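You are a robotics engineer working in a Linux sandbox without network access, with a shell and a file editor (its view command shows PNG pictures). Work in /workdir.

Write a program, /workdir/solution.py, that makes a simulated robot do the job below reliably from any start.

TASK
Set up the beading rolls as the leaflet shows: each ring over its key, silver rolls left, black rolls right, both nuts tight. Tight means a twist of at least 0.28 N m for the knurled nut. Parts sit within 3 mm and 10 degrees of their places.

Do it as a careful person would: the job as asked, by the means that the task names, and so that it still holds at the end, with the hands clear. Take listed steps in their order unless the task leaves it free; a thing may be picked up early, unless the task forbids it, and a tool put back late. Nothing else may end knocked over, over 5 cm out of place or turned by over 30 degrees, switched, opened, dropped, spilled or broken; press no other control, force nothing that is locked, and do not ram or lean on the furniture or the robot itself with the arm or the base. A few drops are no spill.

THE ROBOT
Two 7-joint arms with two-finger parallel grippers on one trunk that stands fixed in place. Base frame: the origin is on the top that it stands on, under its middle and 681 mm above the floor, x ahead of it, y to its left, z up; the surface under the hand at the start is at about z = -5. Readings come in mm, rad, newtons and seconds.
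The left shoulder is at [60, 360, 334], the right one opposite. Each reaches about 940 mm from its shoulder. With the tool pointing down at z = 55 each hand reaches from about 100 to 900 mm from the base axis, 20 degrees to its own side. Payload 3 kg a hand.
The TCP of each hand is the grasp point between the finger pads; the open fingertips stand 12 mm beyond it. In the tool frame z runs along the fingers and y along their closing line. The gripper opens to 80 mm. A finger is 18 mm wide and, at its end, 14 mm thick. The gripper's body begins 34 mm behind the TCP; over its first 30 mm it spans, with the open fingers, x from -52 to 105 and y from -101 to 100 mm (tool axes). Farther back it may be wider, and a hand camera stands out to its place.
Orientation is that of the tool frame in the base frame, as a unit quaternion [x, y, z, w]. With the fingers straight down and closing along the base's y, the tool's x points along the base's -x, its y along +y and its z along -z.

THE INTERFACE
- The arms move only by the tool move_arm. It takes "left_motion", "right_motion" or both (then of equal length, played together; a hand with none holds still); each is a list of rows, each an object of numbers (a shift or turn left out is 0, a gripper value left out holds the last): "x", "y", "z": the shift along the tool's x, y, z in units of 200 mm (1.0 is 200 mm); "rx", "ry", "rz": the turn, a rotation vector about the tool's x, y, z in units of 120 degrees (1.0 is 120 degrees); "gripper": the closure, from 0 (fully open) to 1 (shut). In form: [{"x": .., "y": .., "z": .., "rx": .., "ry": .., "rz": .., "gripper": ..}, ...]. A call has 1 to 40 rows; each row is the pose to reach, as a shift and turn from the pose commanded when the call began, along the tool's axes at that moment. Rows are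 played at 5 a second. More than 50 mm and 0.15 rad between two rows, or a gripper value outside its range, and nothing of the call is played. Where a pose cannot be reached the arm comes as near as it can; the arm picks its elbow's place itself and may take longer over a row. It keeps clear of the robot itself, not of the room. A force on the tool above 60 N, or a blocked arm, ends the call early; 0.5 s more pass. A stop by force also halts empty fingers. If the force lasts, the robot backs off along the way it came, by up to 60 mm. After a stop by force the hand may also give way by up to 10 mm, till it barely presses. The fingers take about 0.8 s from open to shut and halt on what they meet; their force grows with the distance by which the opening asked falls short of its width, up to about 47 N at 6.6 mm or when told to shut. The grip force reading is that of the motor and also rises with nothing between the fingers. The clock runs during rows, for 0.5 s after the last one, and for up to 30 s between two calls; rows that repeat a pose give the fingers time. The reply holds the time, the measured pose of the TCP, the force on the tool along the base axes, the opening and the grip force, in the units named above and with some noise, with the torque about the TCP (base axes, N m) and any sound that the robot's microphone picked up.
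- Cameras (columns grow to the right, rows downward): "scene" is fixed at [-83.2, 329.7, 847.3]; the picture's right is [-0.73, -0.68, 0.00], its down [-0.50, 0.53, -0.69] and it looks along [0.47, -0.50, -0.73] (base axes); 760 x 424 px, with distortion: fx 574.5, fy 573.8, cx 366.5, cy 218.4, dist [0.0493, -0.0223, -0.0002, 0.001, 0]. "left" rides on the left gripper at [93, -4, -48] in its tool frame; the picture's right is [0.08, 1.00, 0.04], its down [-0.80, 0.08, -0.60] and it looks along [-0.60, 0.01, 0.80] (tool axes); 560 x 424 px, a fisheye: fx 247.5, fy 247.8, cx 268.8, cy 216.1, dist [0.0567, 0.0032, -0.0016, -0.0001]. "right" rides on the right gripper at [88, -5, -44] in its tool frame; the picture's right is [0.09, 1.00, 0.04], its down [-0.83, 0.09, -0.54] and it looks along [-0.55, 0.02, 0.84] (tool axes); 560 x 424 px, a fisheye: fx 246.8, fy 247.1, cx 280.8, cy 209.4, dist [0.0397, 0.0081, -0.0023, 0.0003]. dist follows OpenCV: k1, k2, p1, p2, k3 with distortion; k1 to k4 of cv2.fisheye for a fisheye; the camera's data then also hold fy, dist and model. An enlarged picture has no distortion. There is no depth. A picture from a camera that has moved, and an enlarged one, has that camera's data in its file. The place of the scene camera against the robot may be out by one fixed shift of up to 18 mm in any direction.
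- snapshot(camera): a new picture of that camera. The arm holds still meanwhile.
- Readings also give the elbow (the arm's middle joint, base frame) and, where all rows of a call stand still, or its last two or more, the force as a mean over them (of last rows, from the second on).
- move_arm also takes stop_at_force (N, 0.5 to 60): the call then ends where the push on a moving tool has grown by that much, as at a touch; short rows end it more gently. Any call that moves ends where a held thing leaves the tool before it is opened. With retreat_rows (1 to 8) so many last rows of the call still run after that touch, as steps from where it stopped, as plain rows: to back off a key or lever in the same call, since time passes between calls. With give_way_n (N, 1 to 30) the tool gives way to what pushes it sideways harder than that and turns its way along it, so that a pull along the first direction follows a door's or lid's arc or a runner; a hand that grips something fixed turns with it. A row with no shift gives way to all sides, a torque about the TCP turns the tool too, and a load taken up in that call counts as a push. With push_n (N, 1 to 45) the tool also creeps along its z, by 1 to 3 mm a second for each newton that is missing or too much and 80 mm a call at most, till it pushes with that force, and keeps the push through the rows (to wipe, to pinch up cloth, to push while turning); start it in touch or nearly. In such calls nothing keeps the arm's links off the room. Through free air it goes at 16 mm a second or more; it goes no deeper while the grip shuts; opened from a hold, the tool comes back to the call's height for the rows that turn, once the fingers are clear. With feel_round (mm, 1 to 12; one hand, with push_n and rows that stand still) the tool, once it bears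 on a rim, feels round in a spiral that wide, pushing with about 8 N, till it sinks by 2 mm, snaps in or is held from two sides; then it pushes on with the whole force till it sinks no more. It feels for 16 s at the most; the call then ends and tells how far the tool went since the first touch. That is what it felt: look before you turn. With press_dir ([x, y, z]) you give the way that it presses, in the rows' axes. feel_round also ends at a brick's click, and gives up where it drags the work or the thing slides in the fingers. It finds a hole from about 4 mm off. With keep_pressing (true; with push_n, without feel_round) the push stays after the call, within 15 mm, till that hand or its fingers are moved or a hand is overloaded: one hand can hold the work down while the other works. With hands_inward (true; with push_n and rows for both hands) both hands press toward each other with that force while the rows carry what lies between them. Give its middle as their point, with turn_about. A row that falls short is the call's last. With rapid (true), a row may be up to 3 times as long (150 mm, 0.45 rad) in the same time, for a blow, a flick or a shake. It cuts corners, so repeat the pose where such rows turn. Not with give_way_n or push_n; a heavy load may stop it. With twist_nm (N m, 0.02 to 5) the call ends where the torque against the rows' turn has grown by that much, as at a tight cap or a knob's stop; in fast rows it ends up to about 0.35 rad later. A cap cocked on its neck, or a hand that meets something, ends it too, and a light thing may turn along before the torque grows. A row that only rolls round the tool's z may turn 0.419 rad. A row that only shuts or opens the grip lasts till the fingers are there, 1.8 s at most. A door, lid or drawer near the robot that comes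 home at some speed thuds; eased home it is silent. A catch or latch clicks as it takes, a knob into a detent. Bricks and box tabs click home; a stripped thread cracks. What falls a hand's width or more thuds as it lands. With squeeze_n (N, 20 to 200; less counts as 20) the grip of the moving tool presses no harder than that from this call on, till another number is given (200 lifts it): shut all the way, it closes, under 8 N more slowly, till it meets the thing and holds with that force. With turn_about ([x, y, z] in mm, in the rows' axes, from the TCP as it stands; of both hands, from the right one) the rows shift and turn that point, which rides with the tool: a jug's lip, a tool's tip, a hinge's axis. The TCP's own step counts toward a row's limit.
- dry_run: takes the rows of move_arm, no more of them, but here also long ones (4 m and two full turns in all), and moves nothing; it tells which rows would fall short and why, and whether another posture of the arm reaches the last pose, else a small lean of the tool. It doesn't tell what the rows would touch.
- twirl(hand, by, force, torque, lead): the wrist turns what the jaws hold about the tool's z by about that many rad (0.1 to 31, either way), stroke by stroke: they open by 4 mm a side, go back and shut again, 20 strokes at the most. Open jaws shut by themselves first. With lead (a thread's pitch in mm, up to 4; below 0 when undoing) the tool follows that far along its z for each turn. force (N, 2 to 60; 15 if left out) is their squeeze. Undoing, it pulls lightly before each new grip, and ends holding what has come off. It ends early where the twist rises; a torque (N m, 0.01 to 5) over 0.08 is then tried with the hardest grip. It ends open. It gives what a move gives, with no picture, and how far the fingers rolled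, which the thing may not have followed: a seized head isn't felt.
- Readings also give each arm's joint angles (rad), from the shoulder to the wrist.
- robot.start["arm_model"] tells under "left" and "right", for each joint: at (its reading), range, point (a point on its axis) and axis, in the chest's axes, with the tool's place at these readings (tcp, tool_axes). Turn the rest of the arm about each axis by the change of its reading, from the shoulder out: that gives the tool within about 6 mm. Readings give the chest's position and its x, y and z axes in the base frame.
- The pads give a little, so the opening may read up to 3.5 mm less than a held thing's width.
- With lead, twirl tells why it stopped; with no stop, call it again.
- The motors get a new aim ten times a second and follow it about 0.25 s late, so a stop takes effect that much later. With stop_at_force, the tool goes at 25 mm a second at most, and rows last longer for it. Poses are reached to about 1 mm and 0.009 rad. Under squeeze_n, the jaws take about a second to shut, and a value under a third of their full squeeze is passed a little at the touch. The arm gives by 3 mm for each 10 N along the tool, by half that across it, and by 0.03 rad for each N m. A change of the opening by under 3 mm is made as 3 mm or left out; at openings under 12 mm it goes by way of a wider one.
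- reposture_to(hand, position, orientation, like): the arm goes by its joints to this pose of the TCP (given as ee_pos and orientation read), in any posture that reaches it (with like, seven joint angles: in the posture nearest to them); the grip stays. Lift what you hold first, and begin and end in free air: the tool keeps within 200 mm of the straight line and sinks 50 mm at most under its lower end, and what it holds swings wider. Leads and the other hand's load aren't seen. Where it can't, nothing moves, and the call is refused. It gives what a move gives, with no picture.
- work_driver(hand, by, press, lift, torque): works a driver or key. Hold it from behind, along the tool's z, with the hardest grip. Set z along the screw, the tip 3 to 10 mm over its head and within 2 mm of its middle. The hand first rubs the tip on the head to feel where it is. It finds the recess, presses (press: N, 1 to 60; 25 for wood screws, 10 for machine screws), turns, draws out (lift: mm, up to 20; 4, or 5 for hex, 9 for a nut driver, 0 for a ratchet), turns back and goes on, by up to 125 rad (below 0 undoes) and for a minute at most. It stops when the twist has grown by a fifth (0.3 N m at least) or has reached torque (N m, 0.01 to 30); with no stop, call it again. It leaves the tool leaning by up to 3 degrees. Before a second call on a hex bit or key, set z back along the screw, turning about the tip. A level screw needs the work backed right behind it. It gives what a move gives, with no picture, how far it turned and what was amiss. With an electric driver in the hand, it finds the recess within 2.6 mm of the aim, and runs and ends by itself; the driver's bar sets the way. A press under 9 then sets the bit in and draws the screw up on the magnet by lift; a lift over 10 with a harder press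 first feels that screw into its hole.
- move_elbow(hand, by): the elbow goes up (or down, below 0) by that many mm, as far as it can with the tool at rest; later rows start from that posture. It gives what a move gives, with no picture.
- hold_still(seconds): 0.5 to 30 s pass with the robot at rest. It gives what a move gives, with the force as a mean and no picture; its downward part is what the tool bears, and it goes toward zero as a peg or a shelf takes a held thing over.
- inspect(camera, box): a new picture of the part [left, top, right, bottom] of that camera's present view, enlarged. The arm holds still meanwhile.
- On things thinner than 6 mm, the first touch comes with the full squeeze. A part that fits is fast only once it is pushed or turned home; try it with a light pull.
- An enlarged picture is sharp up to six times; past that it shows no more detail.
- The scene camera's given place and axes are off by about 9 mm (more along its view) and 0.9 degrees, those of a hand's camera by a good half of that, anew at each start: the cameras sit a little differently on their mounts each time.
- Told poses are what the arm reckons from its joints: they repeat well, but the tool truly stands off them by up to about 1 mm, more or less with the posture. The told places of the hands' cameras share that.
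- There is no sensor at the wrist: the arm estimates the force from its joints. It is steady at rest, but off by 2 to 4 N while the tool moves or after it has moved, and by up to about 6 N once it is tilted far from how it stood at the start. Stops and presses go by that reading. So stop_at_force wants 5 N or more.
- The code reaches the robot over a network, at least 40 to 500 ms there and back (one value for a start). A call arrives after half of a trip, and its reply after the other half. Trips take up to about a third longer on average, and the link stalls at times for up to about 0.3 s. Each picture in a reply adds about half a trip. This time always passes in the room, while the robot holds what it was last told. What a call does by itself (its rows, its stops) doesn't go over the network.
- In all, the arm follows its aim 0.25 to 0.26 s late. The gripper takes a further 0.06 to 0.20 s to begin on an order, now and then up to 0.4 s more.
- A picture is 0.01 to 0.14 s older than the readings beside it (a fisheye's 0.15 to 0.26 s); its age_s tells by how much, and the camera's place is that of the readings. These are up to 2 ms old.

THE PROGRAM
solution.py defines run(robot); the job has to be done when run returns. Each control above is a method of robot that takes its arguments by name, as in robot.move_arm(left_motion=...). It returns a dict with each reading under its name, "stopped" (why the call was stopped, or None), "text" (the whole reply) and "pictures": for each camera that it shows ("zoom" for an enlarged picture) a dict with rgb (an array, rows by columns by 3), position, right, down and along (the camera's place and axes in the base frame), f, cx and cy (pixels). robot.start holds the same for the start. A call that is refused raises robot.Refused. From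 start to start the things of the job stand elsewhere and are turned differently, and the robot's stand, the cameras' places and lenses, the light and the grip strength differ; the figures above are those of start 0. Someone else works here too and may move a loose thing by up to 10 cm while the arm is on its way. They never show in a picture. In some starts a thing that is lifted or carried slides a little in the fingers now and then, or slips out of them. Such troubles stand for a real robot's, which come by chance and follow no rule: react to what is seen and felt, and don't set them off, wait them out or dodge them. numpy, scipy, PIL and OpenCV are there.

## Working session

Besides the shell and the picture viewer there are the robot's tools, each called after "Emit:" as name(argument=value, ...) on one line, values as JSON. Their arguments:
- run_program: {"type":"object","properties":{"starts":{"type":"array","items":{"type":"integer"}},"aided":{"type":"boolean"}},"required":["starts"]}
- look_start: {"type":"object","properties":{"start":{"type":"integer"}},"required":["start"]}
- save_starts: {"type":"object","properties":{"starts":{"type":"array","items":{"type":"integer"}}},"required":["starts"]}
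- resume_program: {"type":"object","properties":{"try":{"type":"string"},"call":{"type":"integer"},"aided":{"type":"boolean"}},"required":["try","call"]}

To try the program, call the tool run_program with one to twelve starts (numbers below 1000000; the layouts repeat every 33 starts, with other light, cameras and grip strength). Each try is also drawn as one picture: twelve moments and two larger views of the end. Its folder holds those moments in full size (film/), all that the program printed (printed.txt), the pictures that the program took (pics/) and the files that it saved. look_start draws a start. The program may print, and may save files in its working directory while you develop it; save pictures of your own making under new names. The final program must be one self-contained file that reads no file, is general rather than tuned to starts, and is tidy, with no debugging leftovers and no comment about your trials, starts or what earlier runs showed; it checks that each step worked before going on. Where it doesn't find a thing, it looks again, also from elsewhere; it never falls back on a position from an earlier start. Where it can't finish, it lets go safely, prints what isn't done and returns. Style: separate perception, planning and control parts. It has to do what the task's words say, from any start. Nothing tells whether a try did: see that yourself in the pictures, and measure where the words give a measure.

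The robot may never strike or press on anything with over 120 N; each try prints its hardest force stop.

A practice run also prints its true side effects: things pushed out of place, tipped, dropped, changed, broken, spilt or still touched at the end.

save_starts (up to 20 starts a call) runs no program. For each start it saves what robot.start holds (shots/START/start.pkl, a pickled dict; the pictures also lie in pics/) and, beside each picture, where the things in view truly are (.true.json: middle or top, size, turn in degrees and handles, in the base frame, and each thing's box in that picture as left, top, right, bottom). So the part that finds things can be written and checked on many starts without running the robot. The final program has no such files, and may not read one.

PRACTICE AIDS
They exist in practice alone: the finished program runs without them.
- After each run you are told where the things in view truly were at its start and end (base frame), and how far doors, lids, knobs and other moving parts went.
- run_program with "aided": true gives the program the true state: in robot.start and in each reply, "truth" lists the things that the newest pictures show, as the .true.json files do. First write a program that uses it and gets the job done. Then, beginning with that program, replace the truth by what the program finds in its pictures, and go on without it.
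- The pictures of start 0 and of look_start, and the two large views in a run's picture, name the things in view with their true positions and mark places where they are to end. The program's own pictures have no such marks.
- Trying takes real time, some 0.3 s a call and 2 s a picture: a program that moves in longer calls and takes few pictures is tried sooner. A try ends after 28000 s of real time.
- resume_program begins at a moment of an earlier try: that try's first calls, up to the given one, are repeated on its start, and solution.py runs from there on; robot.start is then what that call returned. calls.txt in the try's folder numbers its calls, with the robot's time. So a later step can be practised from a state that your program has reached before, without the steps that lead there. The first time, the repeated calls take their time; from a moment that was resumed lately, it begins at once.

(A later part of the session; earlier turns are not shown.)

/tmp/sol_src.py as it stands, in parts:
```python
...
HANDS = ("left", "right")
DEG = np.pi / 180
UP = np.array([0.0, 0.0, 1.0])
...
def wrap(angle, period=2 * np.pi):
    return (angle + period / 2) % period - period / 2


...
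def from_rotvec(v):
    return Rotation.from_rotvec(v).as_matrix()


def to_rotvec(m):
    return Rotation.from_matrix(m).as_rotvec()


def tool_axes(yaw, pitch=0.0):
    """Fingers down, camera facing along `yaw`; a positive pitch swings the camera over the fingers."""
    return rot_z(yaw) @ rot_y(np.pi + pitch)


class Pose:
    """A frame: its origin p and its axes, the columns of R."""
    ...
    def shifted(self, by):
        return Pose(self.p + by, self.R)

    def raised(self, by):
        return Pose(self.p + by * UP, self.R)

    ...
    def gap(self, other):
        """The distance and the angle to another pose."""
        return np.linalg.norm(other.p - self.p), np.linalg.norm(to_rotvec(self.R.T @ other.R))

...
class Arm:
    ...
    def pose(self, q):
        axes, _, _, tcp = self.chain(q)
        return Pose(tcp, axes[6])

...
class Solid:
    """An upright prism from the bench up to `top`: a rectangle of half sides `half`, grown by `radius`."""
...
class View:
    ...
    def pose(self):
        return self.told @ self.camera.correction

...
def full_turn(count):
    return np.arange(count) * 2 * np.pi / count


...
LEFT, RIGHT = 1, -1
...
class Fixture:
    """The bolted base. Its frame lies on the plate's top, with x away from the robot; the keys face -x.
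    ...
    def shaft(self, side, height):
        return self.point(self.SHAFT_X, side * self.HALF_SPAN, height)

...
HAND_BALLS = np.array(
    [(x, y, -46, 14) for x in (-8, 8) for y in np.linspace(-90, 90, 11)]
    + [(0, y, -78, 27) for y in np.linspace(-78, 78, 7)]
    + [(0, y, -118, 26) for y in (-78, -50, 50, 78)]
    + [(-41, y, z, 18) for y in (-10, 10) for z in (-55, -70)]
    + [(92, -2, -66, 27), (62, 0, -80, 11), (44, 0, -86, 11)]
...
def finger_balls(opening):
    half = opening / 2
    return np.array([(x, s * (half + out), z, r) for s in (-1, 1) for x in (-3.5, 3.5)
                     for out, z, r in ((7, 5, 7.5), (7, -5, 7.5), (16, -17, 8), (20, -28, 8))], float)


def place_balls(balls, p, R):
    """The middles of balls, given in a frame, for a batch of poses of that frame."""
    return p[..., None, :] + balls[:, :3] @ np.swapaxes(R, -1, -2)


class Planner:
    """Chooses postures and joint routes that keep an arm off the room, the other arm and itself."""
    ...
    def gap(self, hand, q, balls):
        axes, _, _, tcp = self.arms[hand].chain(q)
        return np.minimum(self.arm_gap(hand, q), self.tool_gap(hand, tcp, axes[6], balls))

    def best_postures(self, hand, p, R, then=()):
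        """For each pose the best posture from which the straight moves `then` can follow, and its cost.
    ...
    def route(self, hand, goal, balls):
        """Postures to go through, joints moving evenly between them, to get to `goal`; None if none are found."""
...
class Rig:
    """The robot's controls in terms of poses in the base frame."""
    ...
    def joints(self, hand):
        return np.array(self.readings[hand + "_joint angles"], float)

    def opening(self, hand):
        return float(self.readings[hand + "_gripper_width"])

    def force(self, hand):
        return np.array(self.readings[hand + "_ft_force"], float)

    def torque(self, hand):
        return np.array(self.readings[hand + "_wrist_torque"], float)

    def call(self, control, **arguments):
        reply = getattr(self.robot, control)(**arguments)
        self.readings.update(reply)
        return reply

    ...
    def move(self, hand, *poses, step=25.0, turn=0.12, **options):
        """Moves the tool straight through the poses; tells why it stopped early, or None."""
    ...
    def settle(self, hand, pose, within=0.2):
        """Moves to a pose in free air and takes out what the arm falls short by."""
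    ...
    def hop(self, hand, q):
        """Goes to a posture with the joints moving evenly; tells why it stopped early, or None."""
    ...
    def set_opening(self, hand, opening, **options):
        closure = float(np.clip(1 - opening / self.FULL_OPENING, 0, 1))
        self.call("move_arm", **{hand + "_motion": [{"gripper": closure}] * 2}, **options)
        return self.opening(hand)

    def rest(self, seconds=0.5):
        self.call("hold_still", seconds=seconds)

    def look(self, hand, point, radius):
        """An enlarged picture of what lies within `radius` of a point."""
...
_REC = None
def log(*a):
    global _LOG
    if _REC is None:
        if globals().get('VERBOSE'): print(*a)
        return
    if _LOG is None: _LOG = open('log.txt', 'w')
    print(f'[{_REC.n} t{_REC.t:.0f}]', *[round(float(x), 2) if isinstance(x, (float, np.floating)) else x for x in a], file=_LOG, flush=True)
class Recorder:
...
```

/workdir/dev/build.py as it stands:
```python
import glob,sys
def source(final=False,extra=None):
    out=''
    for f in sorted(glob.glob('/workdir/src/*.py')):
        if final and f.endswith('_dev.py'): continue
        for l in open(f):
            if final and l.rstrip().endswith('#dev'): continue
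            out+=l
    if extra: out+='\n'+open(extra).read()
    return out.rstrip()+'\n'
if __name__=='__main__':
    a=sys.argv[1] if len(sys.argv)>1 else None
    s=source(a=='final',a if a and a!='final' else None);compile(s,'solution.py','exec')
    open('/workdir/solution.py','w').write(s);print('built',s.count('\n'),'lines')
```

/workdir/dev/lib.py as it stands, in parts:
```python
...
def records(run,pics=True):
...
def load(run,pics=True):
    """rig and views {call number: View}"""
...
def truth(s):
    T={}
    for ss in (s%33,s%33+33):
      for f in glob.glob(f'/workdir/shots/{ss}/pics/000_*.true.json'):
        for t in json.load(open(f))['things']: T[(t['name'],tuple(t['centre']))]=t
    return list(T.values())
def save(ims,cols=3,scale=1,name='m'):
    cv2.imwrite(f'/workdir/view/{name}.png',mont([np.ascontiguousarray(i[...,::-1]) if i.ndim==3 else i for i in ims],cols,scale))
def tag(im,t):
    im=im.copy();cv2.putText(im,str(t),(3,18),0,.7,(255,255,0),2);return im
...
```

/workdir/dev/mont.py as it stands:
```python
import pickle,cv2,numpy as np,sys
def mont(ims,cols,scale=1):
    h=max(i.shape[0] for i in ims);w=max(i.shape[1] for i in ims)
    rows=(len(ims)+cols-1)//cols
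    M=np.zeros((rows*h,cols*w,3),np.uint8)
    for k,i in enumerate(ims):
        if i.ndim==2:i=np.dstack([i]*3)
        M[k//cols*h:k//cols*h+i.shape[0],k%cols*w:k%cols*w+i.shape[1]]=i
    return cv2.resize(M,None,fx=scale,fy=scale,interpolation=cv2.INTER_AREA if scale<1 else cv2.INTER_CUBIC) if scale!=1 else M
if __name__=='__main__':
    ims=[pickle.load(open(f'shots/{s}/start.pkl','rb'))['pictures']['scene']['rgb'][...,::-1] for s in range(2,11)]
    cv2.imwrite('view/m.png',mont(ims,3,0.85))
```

```bash
cd /workdir && cat src/50_control.py src/95_dev.py exp/survey.py dev/t3.py
```

```text
# ======================================================================================
# Control
# ======================================================================================

class Rig:
    """The robot's controls in terms of poses in the base frame."""

    FULL_OPENING = 80.0

    def __init__(self, robot):
        self.robot = robot
        self.readings = dict(robot.start)
        self.arms = {h: Arm(robot.start["arm_model"][h], robot.start["chest position"]) for h in HANDS}
        self.cameras = {h: HandCamera(robot.start["pictures"][h], self.pose(h)) for h in HANDS}
        self.aim = {h: self.pose(h) for h in HANDS}

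    def pose(self, hand):
        axes = Rotation.from_quat(self.readings[hand + "_orientation"]).as_matrix()
        return Pose(self.readings[hand + "_ee_pos"], axes)

    def joints(self, hand):
        return np.array(self.readings[hand + "_joint angles"], float)

    def opening(self, hand):
        return float(self.readings[hand + "_gripper_width"])

    def force(self, hand):
        return np.array(self.readings[hand + "_ft_force"], float)

    def torque(self, hand):
        return np.array(self.readings[hand + "_wrist_torque"], float)

    def call(self, control, **arguments):
        reply = getattr(self.robot, control)(**arguments)
        self.readings.update(reply)
        return reply

    def rows(self, hand, poses, step, turn):
        """Rows that lead straight from pose to pose, at most `step` mm and `turn` rad each."""
        rows, last = [], self.aim[hand]
        for pose in poses:
            distance, angle = last.gap(pose)
            count = int(max(distance / step, angle / turn) - 1e-6) + 1
            for k in range(1, count + 1):
                change = self.aim[hand].inverse() @ last.toward(pose, k / count)
                values = np.r_[change.p / 200, to_rotvec(change.R) / (120 * DEG)]
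                rows.append(dict(zip(("x", "y", "z", "rx", "ry", "rz"), values.tolist())))
            last = pose
        return rows

    def move(self, hand, *poses, step=25.0, turn=0.12, **options):
        """Moves the tool straight through the poses; tells why it stopped early, or None."""
        rows = self.rows(hand, poses, step, turn)
        while len(rows) > 40:
            step, turn = step * 1.1, turn * 1.1
            rows = self.rows(hand, poses, step, turn)
        reply = self.call("move_arm", **{hand + "_motion": rows}, **options)
        strayed = reply["stopped"] or "push_n" in options or "give_way_n" in options
        self.aim[hand] = self.pose(hand) if strayed or self.pose(hand).gap(poses[-1])[0] > 12 else poses[-1]
        return reply["stopped"]

    def can_move(self, hand, *poses):
        reply = self.robot.dry_run(**{hand + "_motion": self.rows(hand, poses, 30.0, 0.3)[:40]})
        return "fall short" not in reply["text"]

    def settle(self, hand, pose, within=0.2):
        """Moves to a pose in free air and takes out what the arm falls short by."""
        for _ in range(5):
            now = self.pose(hand)
            distance, angle = now.gap(pose)
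            if distance < within and angle < within * 0.02:
                break
            self.move(hand, Pose(self.aim[hand].p + pose.p - now.p, pose.R @ now.R.T @ self.aim[hand].R))

    def hop(self, hand, q):
        """Goes to a posture with the joints moving evenly; tells why it stopped early, or None."""
        pose = self.arms[hand].pose(q)
        reply = self.call("reposture_to", hand=hand, position=pose.p.tolist(),
                          orientation=Rotation.from_matrix(pose.R).as_quat().tolist(), like=q.tolist())
        arrived = not reply["stopped"] and self.pose(hand).gap(pose)[0] < 4
        self.aim[hand] = pose if arrived else self.pose(hand)
        return None if arrived else reply["stopped"] or "the arm fell short"

    def set_opening(self, hand, opening, **options):
        closure = float(np.clip(1 - opening / self.FULL_OPENING, 0, 1))
        self.call("move_arm", **{hand + "_motion": [{"gripper": closure}] * 2}, **options)
        return self.opening(hand)

    def rest(self, seconds=0.5):
        self.call("hold_still", seconds=seconds)

    def look(self, hand, point, radius):
        """An enlarged picture of what lies within `radius` of a point."""
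        camera = self.cameras[hand]
        seen = (self.pose(hand) @ camera.mount).local(point)
        half = np.clip(camera.lens.focal[0] * np.arctan(radius / np.linalg.norm(seen)), 30, 165)
        middle = np.clip(camera.lens.pixels(seen), half, camera.lens.size - half)
        box = np.r_[middle - half, middle + half].round().astype(int).tolist()
        return View(self.robot.inspect(camera=hand, box=box)["pictures"]["zoom"], camera, self.opening(hand))


import pickle as _pk, time as _time, traceback as _tb
np.set_printoptions(precision=2, suppress=True, linewidth=200)
_LOG = None
_REC = None
def log(*a):
    global _LOG
    if _REC is None:
        if globals().get('VERBOSE'): print(*a)
        return
    if _LOG is None: _LOG = open('log.txt', 'w')
    print(f'[{_REC.n} t{_REC.t:.0f}]', *[round(float(x), 2) if isinstance(x, (float, np.floating)) else x for x in a], file=_LOG, flush=True)
class Recorder:
    def __init__(s, robot):
        global _REC
        s._r = robot; s.start = robot.start; s.Refused = robot.Refused; s.n = 0; s.t = 0; s.truth = robot.start.get('truth')
        s.f = open('rec.pkl', 'wb'); s.dump('start', {}, robot.start); _REC = s
    def dump(s, name, kw, r):
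        r = dict(r); r['pictures'] = {c: {k: (v if k != 'rgb' else cv2.imencode('.png', v)[1]) for k, v in p.items()} for c, p in r.get('pictures', {}).items()}
        _pk.dump((s.n, name, kw, r), s.f); s.f.flush()
    def __getattr__(s, name):
        def f(**kw):
            s.n += 1
            try: r = getattr(s._r, name)(**kw)
            except s.Refused as e:
                log('REFUSED', name, e); s.dump(name, kw, {'refused': str(e)}); raise
            s.t = r.get('t', s.t); s.truth = r.get('truth', s.truth); s.dump(name, kw, r)
            extra = {k: v for k, v in r.items() if not k.startswith(('left_', 'right_', 'chest', 'head', 'left joints', 'right joints')) and k not in ('t', 'text', 'pictures', 'truth') and v}
            if extra and name != 'inspect': log('   ', name, extra)
            return r
        return f
if 'run' in globals():
    _run = run
    def run(robot):
        t = _time.time(); _run(Recorder(robot)); log('real', _time.time() - t, 'cpu', _time.process_time())
class Room0:
    def __init__(s): s.solids=[Solid((400,0),305,0,(270,2000)),Solid((400,-1590),2000,0,(2000,1000)),Solid((1730,0),2000,0,(1000,2000))]
    def distance(s,P,ignore=()): return np.minimum.reduce([x.distance(P) for x in s.solids]+[P[...,2]-200])
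PARK=np.array([0,-0.6,0,1.6,0,1.7,0.])
def run(robot):
    robot=Recorder(robot);rig=Rig(robot);room=Room0();pl=Planner(rig.arms,room,rig.joints)
    balls=np.r_[HAND_BALLS,finger_balls(80)]
    def go(h,q):
        way=pl.route(h,q,balls)
        if not way: log('no route');return False
        try:
            for w in way:
                if rig.hop(h,w): log('stopped');return False
        except robot.Refused: return False
        return True
    def look(h,eyes,target,yaws=None):
        for c,q in pl.look_postures(h,rig.cameras[h].mount,np.array(eyes,float),target,balls,yaws)[:3]:
            if go(h,q): log('look',h,eyes[0],c,q);return True
        log('cannot look',h,eyes[0]);return False
    for h in HANDS: rig.move(h,rig.pose(h).shifted([-30,0,100]),step=45)
    go('right',PARK)
    views=[]
    for h,s in(('left',1),('right',-1)):
        for eye,t in [((480,380,520),(480,400,0)),((300,400,520),(240,430,0)),((480,110,520),(470,120,0)),((200,120,520),(190,130,0))]+([((330,450,560),(300,720,0))] if s<0 else []):
            eye=np.array(eye)*[1,s,1];t=np.array(t)*[1,s,1]
            if look(h,[eye,eye+[40,0,20]],t):
                views.append(rig.look(h,t,360));robot.snapshot(camera=h)
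        if h=='left': go(h,PARK)
    X,Y=np.meshgrid(np.arange(100,600,3.),np.arange(-700,300,3.),indexing='ij');P=np.stack([X,Y,X*0+12],-1)
    a=0;n=0
    for v in views:
        c=v.rgb.astype(float);m=(c[...,2]>1.25*c[...,1]+3)&(c[...,2]>1.35*c[...,0])
        px=v.project(P);a=a+v.sample(m,px);n=n+v.lens.covers(px)
    D=ndimage.uniform_filter(a/np.maximum(n,1),(42,64));i=np.unravel_index(D.argmax(),D.shape);B=P[i];log('base',B,D.max())
    room.solids[0]=Solid((400,0),190,0,(270,2000));room.solids+=[Solid((B[0]+400,0),305,0,(200,2000)),Solid((400,B[1]+1250),305,0,(270,1000)),Solid((400,B[1]-1250),305,0,(270,1000))]
    for h in('right','left'):
        T=B+[0,0,55]
        for az,el,yaw in [(180,32,0),(110,25,-70),(250,25,70),(0,18,140 if h=='right' else -140),(180,8,None)]:
            eyes=[T+d*np.array([np.sin(e*DEG)*np.cos((az+da)*DEG),np.sin(e*DEG)*np.sin((az+da)*DEG),np.cos(e*DEG)]) for d in(290,350) for e in(el,el*.6) for da in(0,-25,25)]
            if look(h,eyes,T,None if yaw is None else (yaw+np.arange(-30,31,15))*DEG): rig.look(h,T,125)
        if h=='left':
            L=np.array([B[0]+270,B[1]+30,120])
            if look(h,[L+[-260,dy,260] for dy in(0,60,120)],L): rig.look(h,L,230);rig.look(h,L+[20,30,40],110)
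        go(h,PARK)
exec(open('/workdir/dev/lib.py').read())
import time
for run in sorted(glob.glob('/workdir/runs/009*'))[:3]:
    rig,V,pal,F=calibrated(run);t=time.time();T=truth(int(run.split('start')[1]))
    found=PartFinder(V[:-2],pal,F).find([k.sized(F) for k in KINDS],(-60,760),(-1000,620));print(run,time.time()-t,len(found))
    groups=[]
    for p in found:
        for g in groups:
            if np.linalg.norm((g[0].pose.p-p.pose.p)[:2])<20: g.append(p);break
        else: groups.append([p])
    for g in groups[:19]:
        p=g[0];t=min(T,key=lambda t:np.linalg.norm(p.pose.p[:2]-t['centre'][:2]));d=p.pose.p-[*t['centre'][:2],t['foot_top_z'][1]]
        ok=np.linalg.norm(d[:2])<15
        print(f"{t['name'] if ok else '---':20s}",d.round(1) if ok else p.pose.p.round(),'yaw %4.0f'%(wrap(p.pose.yaw-(t['yaw']-(0 if p.kind.is_bar else 90))*DEG,np.pi if p.kind.is_bar else 2*np.pi)/DEG),'L%.1f n%d'%(p.lightness,p.nv),' | '.join(f'{q.kind.name[:10]} {q.quality:.2f} {q.rise:.1f}' for q in g[:3]))
```

View /workdir/start0/pics/000_scene.png

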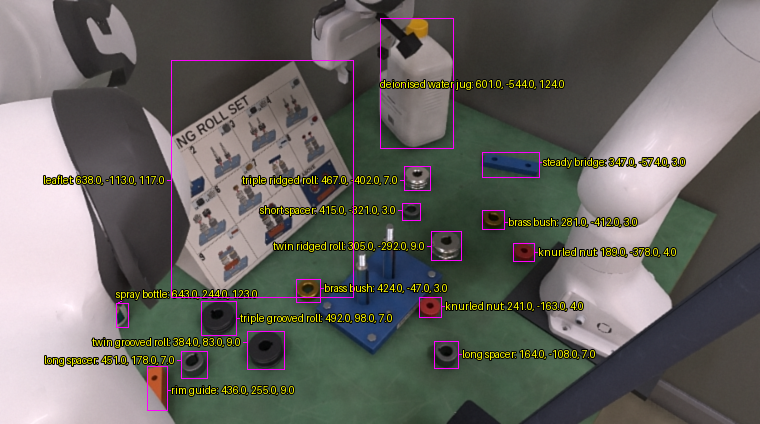

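```bash
cd /workdir && ls runs runs/009_start2 && cat runs/009_start2/log.txt | cut -c1-200 | head -40 && python3 - <<'E'
exec(open('/workdir/dev/lib.py').read())
for t in truth(2): print(t['name'],t['centre'],t['size'],t['yaw'],t['foot_top_z'])
rig,V=load('runs/009_start2')
save([tag(v.rgb,n) for n,v in V.items()][:12],4,0.7)
E
```

```text
runs:
002_start1
004_start2
005_start2
006_start2
007_start2
008_start2
009_start1
009_start2
009_start28
009_start8

runs/009_start2:
cal.pkl
calls.txt
film
film.png
log.txt
pics
printed.txt
rec.pkl
solution.py
[4 t7] look left [480 380 520] 0.2 [-0.05 -0.29 -0.23  2.05  0.2   1.5   1.11]
[7 t8] look left [300 400 520] 0.12 [-0.3  -0.63 -0.09  2.31  0.06  1.79  0.71]
[10 t11] look left [480 110 520] 0.18 [ 0.14 -0.15  0.13  1.93  0.33  1.47  1.27]
[13 t13] look left [200 120 520] 0.21 [ 0.42 -0.56  0.1   2.25  0.33  1.76  0.87]
[17 t18] look right [ 480 -380  520] 0.24 [ 0.05 -0.19  0.15  1.98 -0.28  1.6  -0.83]
[20 t19] look right [ 300 -400  520] 0.14 [ 0.09 -0.6   0.06  2.34 -0.21  1.83 -0.58]
[23 t22] look right [ 480 -110  520] 0.24 [ 0.52  0.11  0.21  1.62 -0.25  1.73 -0.66]
[26 t23] look right [ 200 -120  520] 0.27 [ 0.69 -0.35  0.22  2.05  0.07  1.86 -0.18]
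[29 t26] look right [ 330 -450  560] 0.25 [-0.09 -0.43  0.01  2.12 -0.46  1.84 -0.03]
[31 t26] base [ 286. -121.   12.] 0.82
[32 t28] look right [ 132.32 -121.    312.93] 0.6 [ 0.74 -0.39  0.21  2.56 -0.02  1.18  0.71]
[34 t30] look right [244.08  -5.83 329.83] 0.34 [ 0.3  -0.16  0.45  2.34  0.15  1.31  1.43]
[36 t33] look right [ 244.08 -236.17  329.83] 0.77 [ 0.53 -0.51  0.13  2.67  0.2   1.14 -0.18]
[38 t36] look right [ 375.61 -121.    342.81] 0.31 [ 0.85 -0.14  0.02  2.33 -0.09  1.33 -1.07]
[40 t38] look right [ 245.64 -121.    354.18] 0.41 [ 0.62 -0.33  0.24  2.49  0.03  1.24  0.14]
[43 t44] look left [ 132.32 -121.    312.93] 0.66 [ 0.94  0.35  0.34  1.69 -0.21  1.41  0.87]
[45 t47] look left [244.08  -5.83 329.83] 0.38 [ 0.65 -0.17  0.36  2.38  0.34  0.83  0.06]
[47 t50] look left [ 244.08 -236.17  329.83] 0.84 [0.79 0.24 0.22 1.85 0.16 1.25 1.67]
[49 t54] look left [ 375.61 -121.    342.81] 0.75 [ 0.94  0.44  0.19  1.53 -0.04  1.53 -0.83]
[51 t57] look left [ 245.64 -121.    354.18] 0.42 [ 1.11  0.31  0.1   1.72 -0.1   1.39  0.22]
[53 t59] look left [296. -91. 380.] 0.4 [ 0.72 -0.3   0.2   2.41 -0.31  0.63  1.11]
long spacer [412.0, -183.0, 11.0] [32.0, 32.0, 25.0] -89.0 [-1.0, 24.0]
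triple ridged roll [367.0, -249.0, 11.0] [47.0, 47.0, 25.0] -152.0 [-1.0, 24.0]
short spacer [266.0, -300.0, 7.0] [32.0, 32.0, 15.0] -80.0 [-1.0, 14.0]
twin ridged roll [417.0, 69.0, 13.0] [48.0, 48.0, 29.0] -130.0 [-1.0, 28.0]
brass bush [301.0, 128.0, 7.0] [35.0, 35.0, 15.0] 128.0 [-1.0, 14.0]
long spacer [467.0, 209.0, 11.0] [32.0, 32.0, 25.0] 119.0 [-1.0, 24.0]
triple grooved roll [478.0, 141.0, 11.0] [49.0, 48.0, 25.0] 113.0 [-1.0, 24.0]
short spacer [129.0, -68.0, 7.0] [32.0, 32.0, 15.0] -30.0 [-1.0, 14.0]
twin grooved roll [178.0, -193.0, 13.0] [49.0, 48.0, 29.0] -50.0 [-1.0, 28.0]
brass bush [235.0, -517.0, 7.0] [35.0, 35.0, 15.0] -130.0 [-1.0, 14.0]
steady bridge [413.0, -463.0, 7.0] [104.0, 29.0, 15.0] -144.0 [-1.0, 14.0]
rim guide [308.0, 207.0, 13.0] [99.0, 20.0, 29.0] -65.0 [-1.0, 28.0]
knurled nut [244.0, -441.0, 8.0] [32.0, 32.0, 17.0] -149.0 [-1.0, 16.0]
knurled nut [422.0, -327.0, 8.0] [32.0, 32.0, 17.0] 41.0 [-1.0, 16.0]
leaflet [575.0, -119.0, 119.0] [406.0, 185.0, 240.0] -89.0 [-1.0, 239.0]
deionised water jug [603.0, -548.0, 127.0] [160.0, 111.0, 255.0] 121.0 [-1.0, 254.0]
```

```bash
cd /workdir && python3 - <<'E'
import pickle,numpy as np
out={}
for s in (1,2,8,28):
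    p,R,sc,k,C=pickle.load(open(f'runs/009_start{s}/cal.pkl','rb'))
    out[s]=(p.round(4).tolist(),R.round(7).tolist(),float(sc),float(k),{h:(a.round(4).tolist(),b.round(7).tolist()) for h,(a,b) in C.items()})
    print(s,p.round(1),np.degrees(np.arctan2(R[1,0],R[0,0])).round(1),round(sc,3),round(k,3))
open('exp/common.py','w').write('CAL='+repr(out)+'''
class Room0:
    def __init__(s,F): s.solids=[Solid((F.pose.p[0]+400,0),305,0,(200,2000)),Solid(F.pose.p[:2],F.shaft(1,145)[2],0,(40,70)),Solid((400,-1620),2000,0,(2000,1000)),Solid((1730,0),2000,0,(1000,2000))]
    def distance(s,P,ignore=()): return np.minimum.reduce([x.distance(P) for x in s.solids]+[P[...,2]-30])
PARK=np.array([0,-0.6,0,1.6,0,1.7,0.])
class X:
    def __init__(s,robot,start):
        s.robot=robot=Recorder(robot);s.rig=rig=Rig(robot);p,R,sc,k,C=CAL[start];s.F=Fixture(Pose(p,R),sc,k)
        for h in C: rig.cameras[h].correction=Pose(*C[h]);rig.cameras[h].doubt=1.5
        s.pl=Planner(rig.arms,Room0(s.F),rig.joints);s.balls=np.r_[HAND_BALLS,finger_balls(80)]
    def go(s,h,q):
        for w in s.pl.route(h,q,s.balls): s.rig.hop(h,w)
    def to(s,h,pose,then=()):
        q,c=s.pl.best_postures(h,pose.p[None],pose.R[None],[(t.p[None],t.R[None]) for t in then]);log('to',pose.p,c,q[0]);s.go(h,q[0])
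    def true(s,near):
        t=min(_REC.truth,key=lambda t:np.linalg.norm(np.subtract(t['centre'],near)));return {k:t[k] for k in('name','centre','yaw','tilt','foot_top_z') if k in t}
''')
E
cat > exp/ring1.py <<'E'
def run(robot):
    x=X(robot,2);rig=x.rig;F=x.F;h='right'
    for hh in HANDS: rig.move(hh,rig.pose(hh).shifted([-30,0,100]),step=45)
    x.go('left',PARK)
    first=True
    for c,top,H,yaw,side,err,dep in [((412,-183),24,25,-89,RIGHT,0,3),((178,-193),28,29,-50,RIGHT,8,3),((266,-300),14,15,-80,LEFT,5,3),((367,-249),24,25,-152,LEFT,14,3)]:
        key=(yaw-90)*DEG;turn=wrap(F.pose.yaw+np.pi+err*DEG-key)
        ty=min(np.arange(-180,180,10)*DEG,key=lambda t:max(abs(wrap(t)),abs(wrap(t+turn))))
        g=Pose((*c,top+2),tool_axes(ty));x.to(h,g.raised(70),[g]);rig.rest();rig.look(h,g.p,40)
        if first:
            t=g.shifted([40,50,0]);rig.set_opening(h,10);rig.move(h,t.raised(70),t.raised(-5));log('free',rig.force(h))
            log(rig.move(h,t.raised(-22),step=1,stop_at_force=6),rig.pose(h).p,rig.force(h));rig.rest();log(rig.pose(h).p,rig.force(h),'bench',F.bench_z)
            rig.move(h,t.raised(70),g.raised(70));rig.set_opening(h,80);first=False
        rig.move(h,g);log('at',rig.pose(h).p-g.p);log('grip',rig.set_opening(h,0),rig.force(h),rig.pose(h).p-g.p)
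        rig.move(h,g.raised(80));rig.look(h,rig.pose(h).p,35);log(x.true(rig.pose(h).p))
        tip=F.shaft(side,145);a=Pose(tip+UP*(H+2+6),tool_axes(ty+turn));x.to(h,a.raised(25),[a.raised(-60)])
        rig.move(h,a);log('before settle',rig.pose(h).p-a.p,rig.pose(h).gap(a));rig.settle(h,a);log('settled',rig.pose(h).p-a.p,rig.pose(h).gap(a),rig.force(h))
        rig.look(h,tip+UP*20,45)
        b=Pose(tip-UP*(34-dep),a.R);off=rig.aim[h].p-a.p
        log('insert',rig.move(h,Pose(b.p+off,rig.aim[h].R),step=5,stop_at_force=8),rig.pose(h).p-b.p,rig.force(h),'bottom nominal',(rig.pose(h).p[2]-H-2-F.pose.p[2])/F.stretch)
        rig.look(h,rig.pose(h).p,45);log(x.true(rig.pose(h).p))
        rig.set_opening(h,rig.opening(h)+8);log(rig.readings['text'][-300:])
        rig.move(h,a.raised(40));rig.look(h,F.shaft(side,60),90);log('END',[ (t['name'],t['centre'],t['yaw'],t['foot_top_z']) for t in _REC.truth if np.linalg.norm(t['centre'][:2]-tip[:2])<10])
E
cat exp/common.py exp/ring1.py > /tmp/e.py && python3 dev/build.py /tmp/e.py
```

```text
1 [ 327.1 -231.2   20.8] 6.0 1.014 1.145
2 [ 288.5 -126.1   18.5] 1.8 0.902 0.965
8 [ 334.6 -451.    21.2] 2.1 1.06 0.985
28 [267.1   1.7  15. ] -0.0 0.941 0.893
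built 1274 lines
```

Emit:
run_program(starts=[2], aided=true)

```text
start 2: the program crashed; ended at 40 s after 30 calls; force stops 0; side effects: none; picture: runs/010_start2/film.png
truly, at the start (base frame, mm): long spacer middle [412.0, -183.0, 11.0], turned -89.0 degrees; triple ridged roll middle [367.0, -249.0, 11.0], turned -152.0 degrees; short spacer middle [266.0, -300.0, 7.0], turned -80.0 degrees; twin ridged roll middle [417.0, 69.0, 13.0], turned -130.0 degrees; brass bush middle [301.0, 128.0, 7.0], turned 128.0 degrees; long spacer middle [467.0, 209.0, 11.0], turned 119.0 degrees; triple grooved roll middle [478.0, 141.0, 11.0], turned 113.0 degrees; short spacer middle [129.0, -68.0, 7.0], turned -30.0 degrees; twin grooved roll middle [178.0, -193.0, 13.0], turned -50.0 degrees; brass bush middle [235.0, -517.0, 7.0], turned -130.0 degrees; steady bridge middle [413.0, -463.0, 7.0], turned -144.0 degrees; rim guide middle [308.0, 207.0, 13.0], turned -65.0 degrees; knurled nut middle [244.0, -441.0, 8.0], turned -149.0 degrees; knurled nut middle [422.0, -327.0, 8.0], turned 41.0 degrees; leaflet middle [575.0, -119.0, 119.0], turned -89.0 degrees; deionised water jug middle [603.0, -548.0, 127.0], turned 121.0 degrees
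truly, at the end (base frame, mm): long spacer middle [298.0, -158.0, 32.0], turned -88.0 degrees; triple ridged roll middle [367.0, -249.0, 11.0], turned -152.0 degrees; short spacer middle [266.0, -300.0, 7.0], turned -80.0 degrees; twin ridged roll middle [417.0, 69.0, 13.0], turned -130.0 degrees; brass bush middle [301.0, 128.0, 7.0], turned 128.0 degrees; long spacer middle [467.0, 209.0, 11.0], turned 119.0 degrees; triple grooved roll middle [478.0, 141.0, 11.0], turned 113.0 degrees; short spacer middle [129.0, -68.0, 7.0], turned -30.0 degrees; twin grooved roll middle [178.0, -193.0, 13.0], turned -50.0 degrees; brass bush middle [235.0, -517.0, 7.0], turned -130.0 degrees; steady bridge middle [413.0, -463.0, 7.0], turned -144.0 degrees; rim guide middle [308.0, 207.0, 13.0], turned -65.0 degrees; knurled nut middle [244.0, -441.0, 8.0], turned -149.0 degrees; knurled nut middle [422.0, -327.0, 8.0], turned 41.0 degrees; leaflet middle [575.0, -119.0, 119.0], turned -89.0 degrees
Traceback (most recent call last):
  File "solution.py", line 1260, in run
    g=Pose((*c,top+2),tool_axes(ty));x.to(h,g.raised(70),[g]);rig.rest();rig.look(h,g.p,40)
                                     ~~~~^^^^^^^^^^^^^^^^^^^^
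  File "solution.py", line 1249, in to
    q,c=s.pl.best_postures(h,pose.p[None],pose.R[None],[(t.p[None],t.R[None]) for t in then]);log('to',pose.p,c,q[0]);s.go(h,q[0])
                                                                                                                      ~~~~^^^^^^^^
  File "solution.py", line 1247, in go
    for w in s.pl.route(h,q,s.balls): s.rig.hop(h,w)
             ~~~~~~~~~~^^^^^^^^^^^^^
TypeError: 'NoneType' object is not iterable
```

```bash
cd /workdir && cut -c1-420 runs/010_start2/log.txt; cat > dev/v.py <<'E'
exec(open('/workdir/dev/lib.py').read())
# v.py run [calls|all|a-b] [cols] [scale]
run=sys.argv[1];sel=sys.argv[2] if len(sys.argv)>2 else 'all'
ns=True if sel=='all' else [n for p in sel.split(',') for n in (range(int(p.split('-')[0]),int(p.split('-')[1])+1) if '-' in p else [int(p)])]
rig,V=load(run,ns);print(list(V))
save([tag(v.rgb,n) for n,v in V.items()],int(sys.argv[3]) if len(sys.argv)>3 else 3,float(sys.argv[4]) if len(sys.argv)>4 else .8)
E
python3 dev/v.py 010
```

```text
[3 t5] to [ 412. -183.   96.] [1.61] [-0.51  0.14  0.9   2.73 -0.34  0.34  0.71]
[9 t14] free [ 0.1 -0.2  3. ]
[10 t17]     move_arm {'stopped': "stopped in row 14 (right hand): the force on the tool changed by as much as was asked; the commanded pose now lies on the row's line, as far along as the tool got", 'stopped in row 14 (right hand)': "the force on the tool changed by as much as was asked; the commanded pose now lies on the row's line, as far along as the tool got"}
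[10 t17] stopped in row 14 (right hand): the force on the tool changed by as much as was asked; the commanded pose now lies on the row's line, as far along as the tool got [ 451.7 -132.9   11. ] [1.  0.3 2.4]
[11 t18] [ 451.9 -133.1   11. ] [1.7 0.  2. ] bench -1.72
[14 t23] at [ 0.7 -0.3 -1. ]
[15 t25] grip 31.1 [-0.8 -0.6  0.7] [ 0.4 -0.4 -0.6]
[17 t26] {'name': 'long spacer', 'centre': [411.0, -185.0, 92.0], 'yaw': -89.0, 'tilt': 0, 'foot_top_z': [79.0, 104.0]}
[17 t26] to [ 298.58 -158.24  216.48] [2.11] [-0.05 -0.79  0.87  2.9   0.72  0.95  0.16]
[19 t30] before settle [-0.08 -0.16 -0.18] (np.float64(0.2582294287207141), np.float64(0.002013592227994294))
[24 t34] settled [ 0.02 -0.06  1.02] (np.float64(1.0185029988822696), np.float64(0.008249281763135604)) [-0.1 -0.8  0.8]
[26 t37] insert None [-0.38  0.54  0.92] [3.7 3.1 0.1] bottom nominal 85.85
[27 t37] {'name': 'long spacer', 'centre': [298.0, -159.0, 114.0], 'yaw': -88.0, 'tilt': 0, 'foot_top_z': [102.0, 127.0]}
[28 t38] ight_joint angles: [-0.204, -0.431, 1.131, 2.946, 0.831, 0.55, 0.122]
right_elbow: [-23.1, -267.0, 636.1]
right joints allow a turn about the tool's z of: [2.269, -4.189]
chest position: [0.0, 0.2, 334.0]
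chest axes: [[1.0, 0.0, 0.0], [0.0, 1.0, 0.0], [0.0, 0.0, 1.0]]
head pan, tilt: [-0.415, 1.119]
[30 t40] END [('long spacer', [298.0, -158.0, 32.0], -88.0, [20.0, 45.0])]
[30 t40] to [ 178. -193.  100.] [4.43] [-0.37  0.18  1.52  2.83  2.6  -0.35 -1.83]
[7, 17, 25, 27, 30]
```

View /workdir/view/m.png

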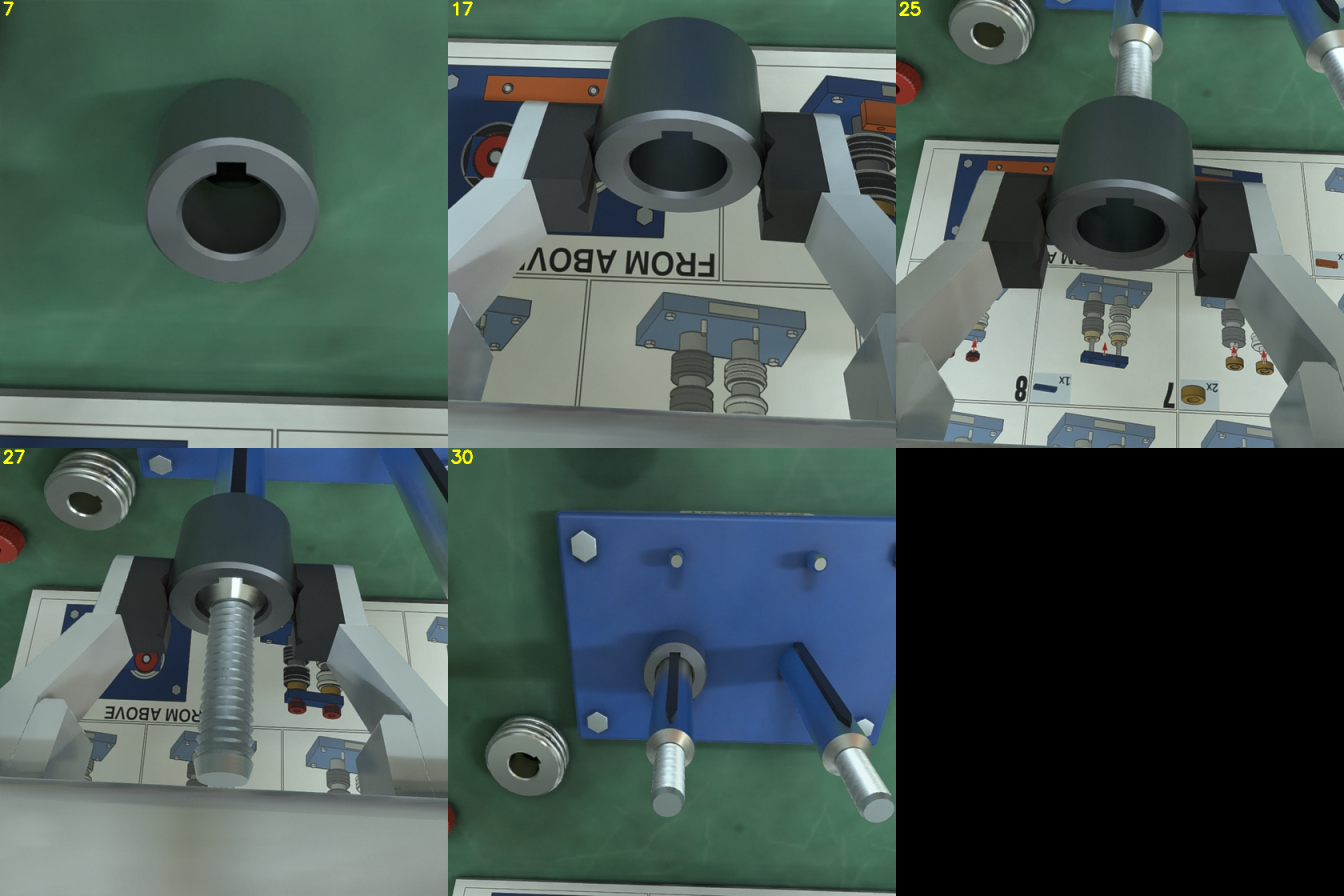

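```bash
cd /workdir && cat > dev/errs.py <<'E'
exec(open('/workdir/dev/lib.py').read())
run=sys.argv[1];h=sys.argv[2];a,b=int(sys.argv[3]),int(sys.argv[4])
P=lambda r:Pose(r[h+'_ee_pos'],Rotation.from_quat(r[h+'_orientation']).as_matrix())
for n,name,kw,r in records(run,False):
    if 'refused' in r: continue
    if name=='start': aim=P(r);continue
    if name=='reposture_to' and kw['hand']==h: aim=Pose(kw['position'],Rotation.from_quat(kw['orientation']).as_matrix())
    d=None
    if name=='move_arm' and h+'_motion' in kw:
        w=kw[h+'_motion'][-1];d=np.array([w.get(k,0) for k in('x','y','z','rx','ry','rz')])*([200]*3+[120*DEG]*3);d0=aim.R@d[:3];aim=aim@Pose(d[:3],from_rotvec(d[3:]))
    if a<=n<=b and h+'_ee_pos' in r:
        p=P(r);print(n,name[:8],r['t'],'cmd',None if d is None else d0.round(1),'err',(p.p-aim.p).round(2),(to_rotvec(p.R@aim.R.T)*1000).round(0),'F',r[h+'_ft_force'],r[h+'_gripper_width'],'STOP' if r.get('stopped') else '')
E
python3 dev/errs.py 010 right 0 30; python3 - <<'E'
exec(open('/workdir/dev/lib.py').read())
for n,name,kw,r in records('010',False):
    if n==0: print(r['arm_model']['right']['range'],r['arm_model']['left']['range'])
    if n==28: print(r['text'])
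E
```

```text
1 move_arm 1.2 cmd None err [0.  0.1 0. ] [0. 0. 2.] F [0.1, -0.1, 0.0] 79.9 
2 move_arm 2.4 cmd [-30.    0.1 100. ] err [-0.2  0.1 -0.2] [ 0. -2. -2.] F [0.6, -1.0, 0.3] 79.9 
3 repostur 5.3 cmd None err [-0.2  0.1 -0.2] [ 0.  0. -2.] F [0.7, -0.6, 0.9] 79.9 
4 repostur 7.6 cmd None err [-0.1 -0.6 -0.3] [-0. -2.  4.] F [0.5, -1.7, -0.5] 79.9 
5 repostur 9.5 cmd None err [0.1 0.1 0.4] [-2.  0. -0.] F [0.2, -0.6, 2.0] 79.9 
6 hold_sti 10.6 cmd None err [0.  0.2 0.2] [-2.  0. -0.] F [0.1, -0.5, 1.8] 79.9 
8 move_arm 12.3 cmd [0. 0. 0.] err [0.  0.2 0.2] [-2.  0. -0.] F [0.0, -0.4, 1.8] 10.0 
9 move_arm 14.1 cmd [ 40.  50. -75.] err [ 0.3  0.3 -0.7] [-4.  2.  2.] F [0.1, -0.2, 3.0] 10.0 
10 move_arm 17.4 cmd [  0.   0. -17.] err [-0.3  0.1  7. ] [-2.  2. -0.] F [1.0, 0.3, 2.4] 10.0 STOP
11 hold_sti 18.5 cmd None err [-0.1 -0.1  7. ] [-4.  0. -0.] F [1.7, 0.0, 2.0] 10.0 
12 move_arm 20.6 cmd [-39.9 -50.3  84.8] err [-0.23 -0.53  6.78] [-2.  0. -0.] F [0.0, 0.3, 2.3] 10.0 
13 move_arm 22.2 cmd [0. 0. 0.] err [-0.13 -0.43  6.78] [-2.  0. -0.] F [0.1, 0.2, 2.3] 79.9 
14 move_arm 23.4 cmd [  0.1   0.1 -70. ] err [ 0.43 -0.17  6.18] [-2.  2.  2.] F [-1.0, -0.4, 0.3] 79.9 
15 move_arm 25.0 cmd [0. 0. 0.] err [ 0.13 -0.27  6.58] [-2.  0. -0.] F [-0.8, -0.6, 0.7] 31.1 
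16 move_arm 26.3 cmd [-0.2 -0.2 80. ] err [-0.11 -0.21  6.98] [-2.  0. -0.] F [1.1, -0.4, -0.3] 31.1 
18 repostur 28.9 cmd None err [-0.38 -0.06  0.42] [-0.  0.  2.] F [1.5, 0.1, 0.7] 31.1 
19 move_arm 29.7 cmd [ -0.  -0. -25.] err [-0.08 -0.16 -0.18] [-2. -0.  0.] F [0.2, -1.1, 0.1] 31.1 
20 move_arm 30.6 cmd [0.1 0.2 0.2] err [-0.26 -0.42 -0.27] [-4. -0.  0.] F [0.3, -1.1, -0.1] 31.1 
21 move_arm 31.5 cmd [0.2 0.3 0.1] err [-0.24  0.11  0.05] [ 2. -4.  1.] F [0.2, -1.5, 0.1] 31.1 
22 move_arm 32.3 cmd [-0.  -0.5 -0.3] err [-0.63  0.05  0.17] [ 0. -4.  1.] F [-0.4, -1.0, 0.2] 31.1 
23 move_arm 33.0 cmd [ 0.4  0.1 -0.1] err [ 0.49  0.39 -0.42] [-2. -4.  1.] F [-0.1, -0.8, 0.4] 31.1 
24 move_arm 33.8 cmd [-1.1 -0.3  0.6] err [0.51 0.33 0.6 ] [-0.  4.  1.] F [-0.1, -0.8, 0.8] 31.1 
26 move_arm 37.2 cmd [ -0.   0. -64.] err [0.11 0.93 0.5 ] [2. 4. 1.] F [3.7, 3.1, 0.1] 31.1 
28 move_arm 38.5 cmd [0. 0. 0.] err [-0.19  0.13  0.5 ] [2. 4. 1.] F [1.9, -0.4, 1.6] 39.2 
29 move_arm 40.1 cmd [  0.5   0.4 103.6] err [-0.48  0.14  0.82] [ 2. -4.  0.] F [-0.3, 0.7, 2.7] 39.2 
[[-2.86234, 2.86234], [-1.72788, 1.72788], [-2.86234, 2.86234], [0.10472, 3.03687], [-2.86234, 2.86234], [-0.57596, 3.12414], [-3.64774, 2.07694]] [[-2.86234, 2.86234], [-1.72788, 1.72788], [-2.86234, 2.86234], [0.10472, 3.03687], [-2.86234, 2.86234], [-0.57596, 3.12414], [-3.64774, 2.07694]]
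t: 38.5
left_ee_pos: [397.0, 359.2, 769.1]
left_orientation: [0.0, 0.976, -0.002, 0.217]
left_ft_force: [-0.8, -1.1, 0.2]
left_mean force: [-0.82, -0.97, 0.21]
left_wrist_torque: [-0.11, -0.12, 0.01]
left_gripper_width: 79.9
left_finger_force: 0.0
left_joint angles: [0.0, -0.595, 0.0, 1.593, 0.003, 1.705, 0.0]
left_elbow: [-49.0, 359.8, 642.0]
right_ee_pos: [297.9, -158.5, 128.4]
right_orientation: [-0.007, 1.0, 0.002, -0.004]
right_ft_force: [1.9, -0.4, 1.6]
right_mean force: [2.26, 0.37, 1.37]
right_wrist_torque: [-0.07, 0.32, -0.12]
right_gripper_width: 39.2
right_finger_force: 0.1
right_joint angles: [-0.204, -0.431, 1.131, 2.946, 0.831, 0.55, 0.122]
right_elbow: [-23.1, -267.0, 636.1]
right joints allow a turn about the tool's z of: [2.269, -4.189]
chest position: [0.0, 0.2, 334.0]
chest axes: [[1.0, 0.0, 0.0], [0.0, 1.0, 0.0], [0.0, 0.0, 1.0]]
head pan, tilt: [-0.415, 1.119]
```

```bash
cd /workdir
cat >> exp/common.py <<'E'
    def plan(s,c,top,pyaw,goal,gyaw,yaws,ignore=()):
        best=None
        for h in HANDS:
            o=HANDS[h=='left'];s.pl.joints_of=lambda k:PARK if k==o else s.rig.joints(k)
            n=len(yaws);p=np.tile([*c,top],(n,1)).astype(float);R=tool_axes(pyaw+yaws);g=np.tile(goal,(n,1));Rg=tool_axes(gyaw+yaws)
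            q1,c1=s.pl.best_postures(h,p+70*UP,R,[(p,R)]);q2,c2=s.pl.best_postures(h,g+25*UP,Rg,[(g-60*UP,Rg)])
            hb=place_balls(HAND_BALLS,p+30*UP,R);gap=(s.pl.distance(h,hb)-HAND_BALLS[:,3]).min(-1)
            cost=c1+c2+(gap<10)*100;i=cost.argmin()
            if best is None or cost[i]<best[0]: best=(cost[i],h,Pose(p[i],R[i]),Pose(g[i],Rg[i]),q1[i],q2[i])
        s.pl.joints_of=s.rig.joints;log('plan',best[0],best[1],best[4],best[5])
        o=HANDS[best[1]=='left']
        if np.abs(s.rig.joints(o)-PARK).max()>.1: s.go(o,PARK)
        return best[1:]
    def stack(s,side):
        tip=s.F.shaft(side,145);return [(t['name'][:8],t['yaw'],t['foot_top_z'][0]) for t in _REC.truth if np.linalg.norm(t['centre'][:2]-tip[:2])<10]
E
cat > exp/ring2.py <<'E'
def run(robot):
    x=X(robot,2);rig=x.rig;F=x.F
    for hh in HANDS: rig.move(hh,rig.pose(hh).shifted([-30,0,100]),step=45)
    for c,top,H,yaw,side,err,push in [((412,-183),24,25,-89,RIGHT,7,1),((467,209),24,25,119,LEFT,7,0),((367,-249),24,25,-152,LEFT,-11,1),((478,141),24,25,113,RIGHT,-11,0),
        ((266,-300),14,15,-80,LEFT,4,1),((129,-68),14,15,-30,RIGHT,0,0),((417,69),28,29,-130,LEFT,0,1),((178,-193),28,29,-50,RIGHT,0,1),((301,128),14,15,128,LEFT,0,1),((235,-517),14,15,-130,RIGHT,0,1)]:
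        tip=F.shaft(side,145)
        h,g,a,q1,q2=x.plan(c,top+2,(yaw-90)*DEG,tip+UP*(H+8),F.pose.yaw+np.pi+err*DEG,full_turn(36))
        x.go(h,q1);rig.set_opening(h,80);rig.look(h,g.p,45)
        rig.move(h,g);log('grip',rig.set_opening(h,0),rig.force(h),rig.pose(h).p-g.p)
        rig.move(h,g.raised(70));rig.look(h,rig.pose(h).p,35);log(x.true(rig.pose(h).p),rig.pose(h).p)
        x.go(h,q2);rig.rest();rig.look(h,tip+UP*25,60);rig.move(h,a)
        b=Pose(tip-UP*31,a.R) if push else Pose(F.shaft(side,109)+UP*(H+2),a.R)
        log('insert',err,push,bool(rig.move(h,b,step=5,stop_at_force=8)),rig.pose(h).p-b.p,rig.force(h),'bottom nominal',(rig.pose(h).p[2]-H-2-F.pose.p[2])/F.stretch)
        rig.look(h,rig.pose(h).p,45);log(x.true(rig.pose(h).p))
        rig.set_opening(h,rig.opening(h)+8)
        rig.move(h,a.raised(40));rig.look(h,F.shaft(side,70),90);log('END',x.stack(side))
    mid=F.shaft(0,145)
    h,g,a,q1,q2=x.plan((413,-463),14,-144*DEG,mid+UP*21,F.pose.yaw+np.pi/2,np.array([0,np.pi]))
    x.go(h,q1);rig.set_opening(h,80);rig.look(h,g.p,80);rig.move(h,g);log('grip',rig.set_opening(h,0),rig.force(h),rig.pose(h).p-g.p)
    rig.move(h,g.raised(70));rig.look(h,rig.pose(h).p,80);log(x.true(rig.pose(h).p),rig.pose(h).p)
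    x.go(h,q2);rig.rest();rig.look(h,mid+UP*25,90);rig.move(h,a);rig.look(h,mid+UP*15,80);b=Pose(F.shaft(0,127),a.R)
    log('insert',bool(rig.move(h,b,step=3,stop_at_force=8)),rig.pose(h).p-b.p,rig.force(h));rig.look(h,rig.pose(h).p,80);log(x.true(rig.pose(h).p))
    rig.set_opening(h,rig.opening(h)+8);rig.move(h,a.raised(40));rig.look(h,F.shaft(0,120),90);log(x.true(F.shaft(0,122)))
    tip=F.shaft(RIGHT,145)
    h,g,a,q1,q2=x.plan((422,-327),14,0,tip+UP*21,0,full_turn(36))
    x.go(h,q1);rig.set_opening(h,80);rig.look(h,g.p,45);rig.move(h,g);log('grip',rig.set_opening(h,0),rig.force(h),rig.pose(h).p-g.p)
    rig.move(h,g.raised(70));rig.look(h,rig.pose(h).p,35);log(x.true(rig.pose(h).p),rig.pose(h).p)
    x.go(h,q2);rig.rest();rig.look(h,tip+UP*25,60);rig.move(h,a)
    log('touch',bool(rig.move(h,a.raised(-14),step=1.5,stop_at_force=6)),rig.pose(h).p-tip,rig.force(h));rig.look(h,rig.pose(h).p,45);log(x.true(rig.pose(h).p))
    for i in range(2):
        r=rig.call('twirl',hand=h,by=6.28,lead=2.0,force=20);log(r['text'].split('left_ee_pos')[0],r['text'].split('head pan')[-1],rig.pose(h).p-tip,rig.force(h),rig.torque(h))
        rig.look(h,rig.pose(h).p,45);log(x.true(rig.pose(h).p))
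E
cat exp/common.py exp/ring2.py > /tmp/e.py && python3 dev/build.py /tmp/e.py
```

```text
built 1298 lines
```

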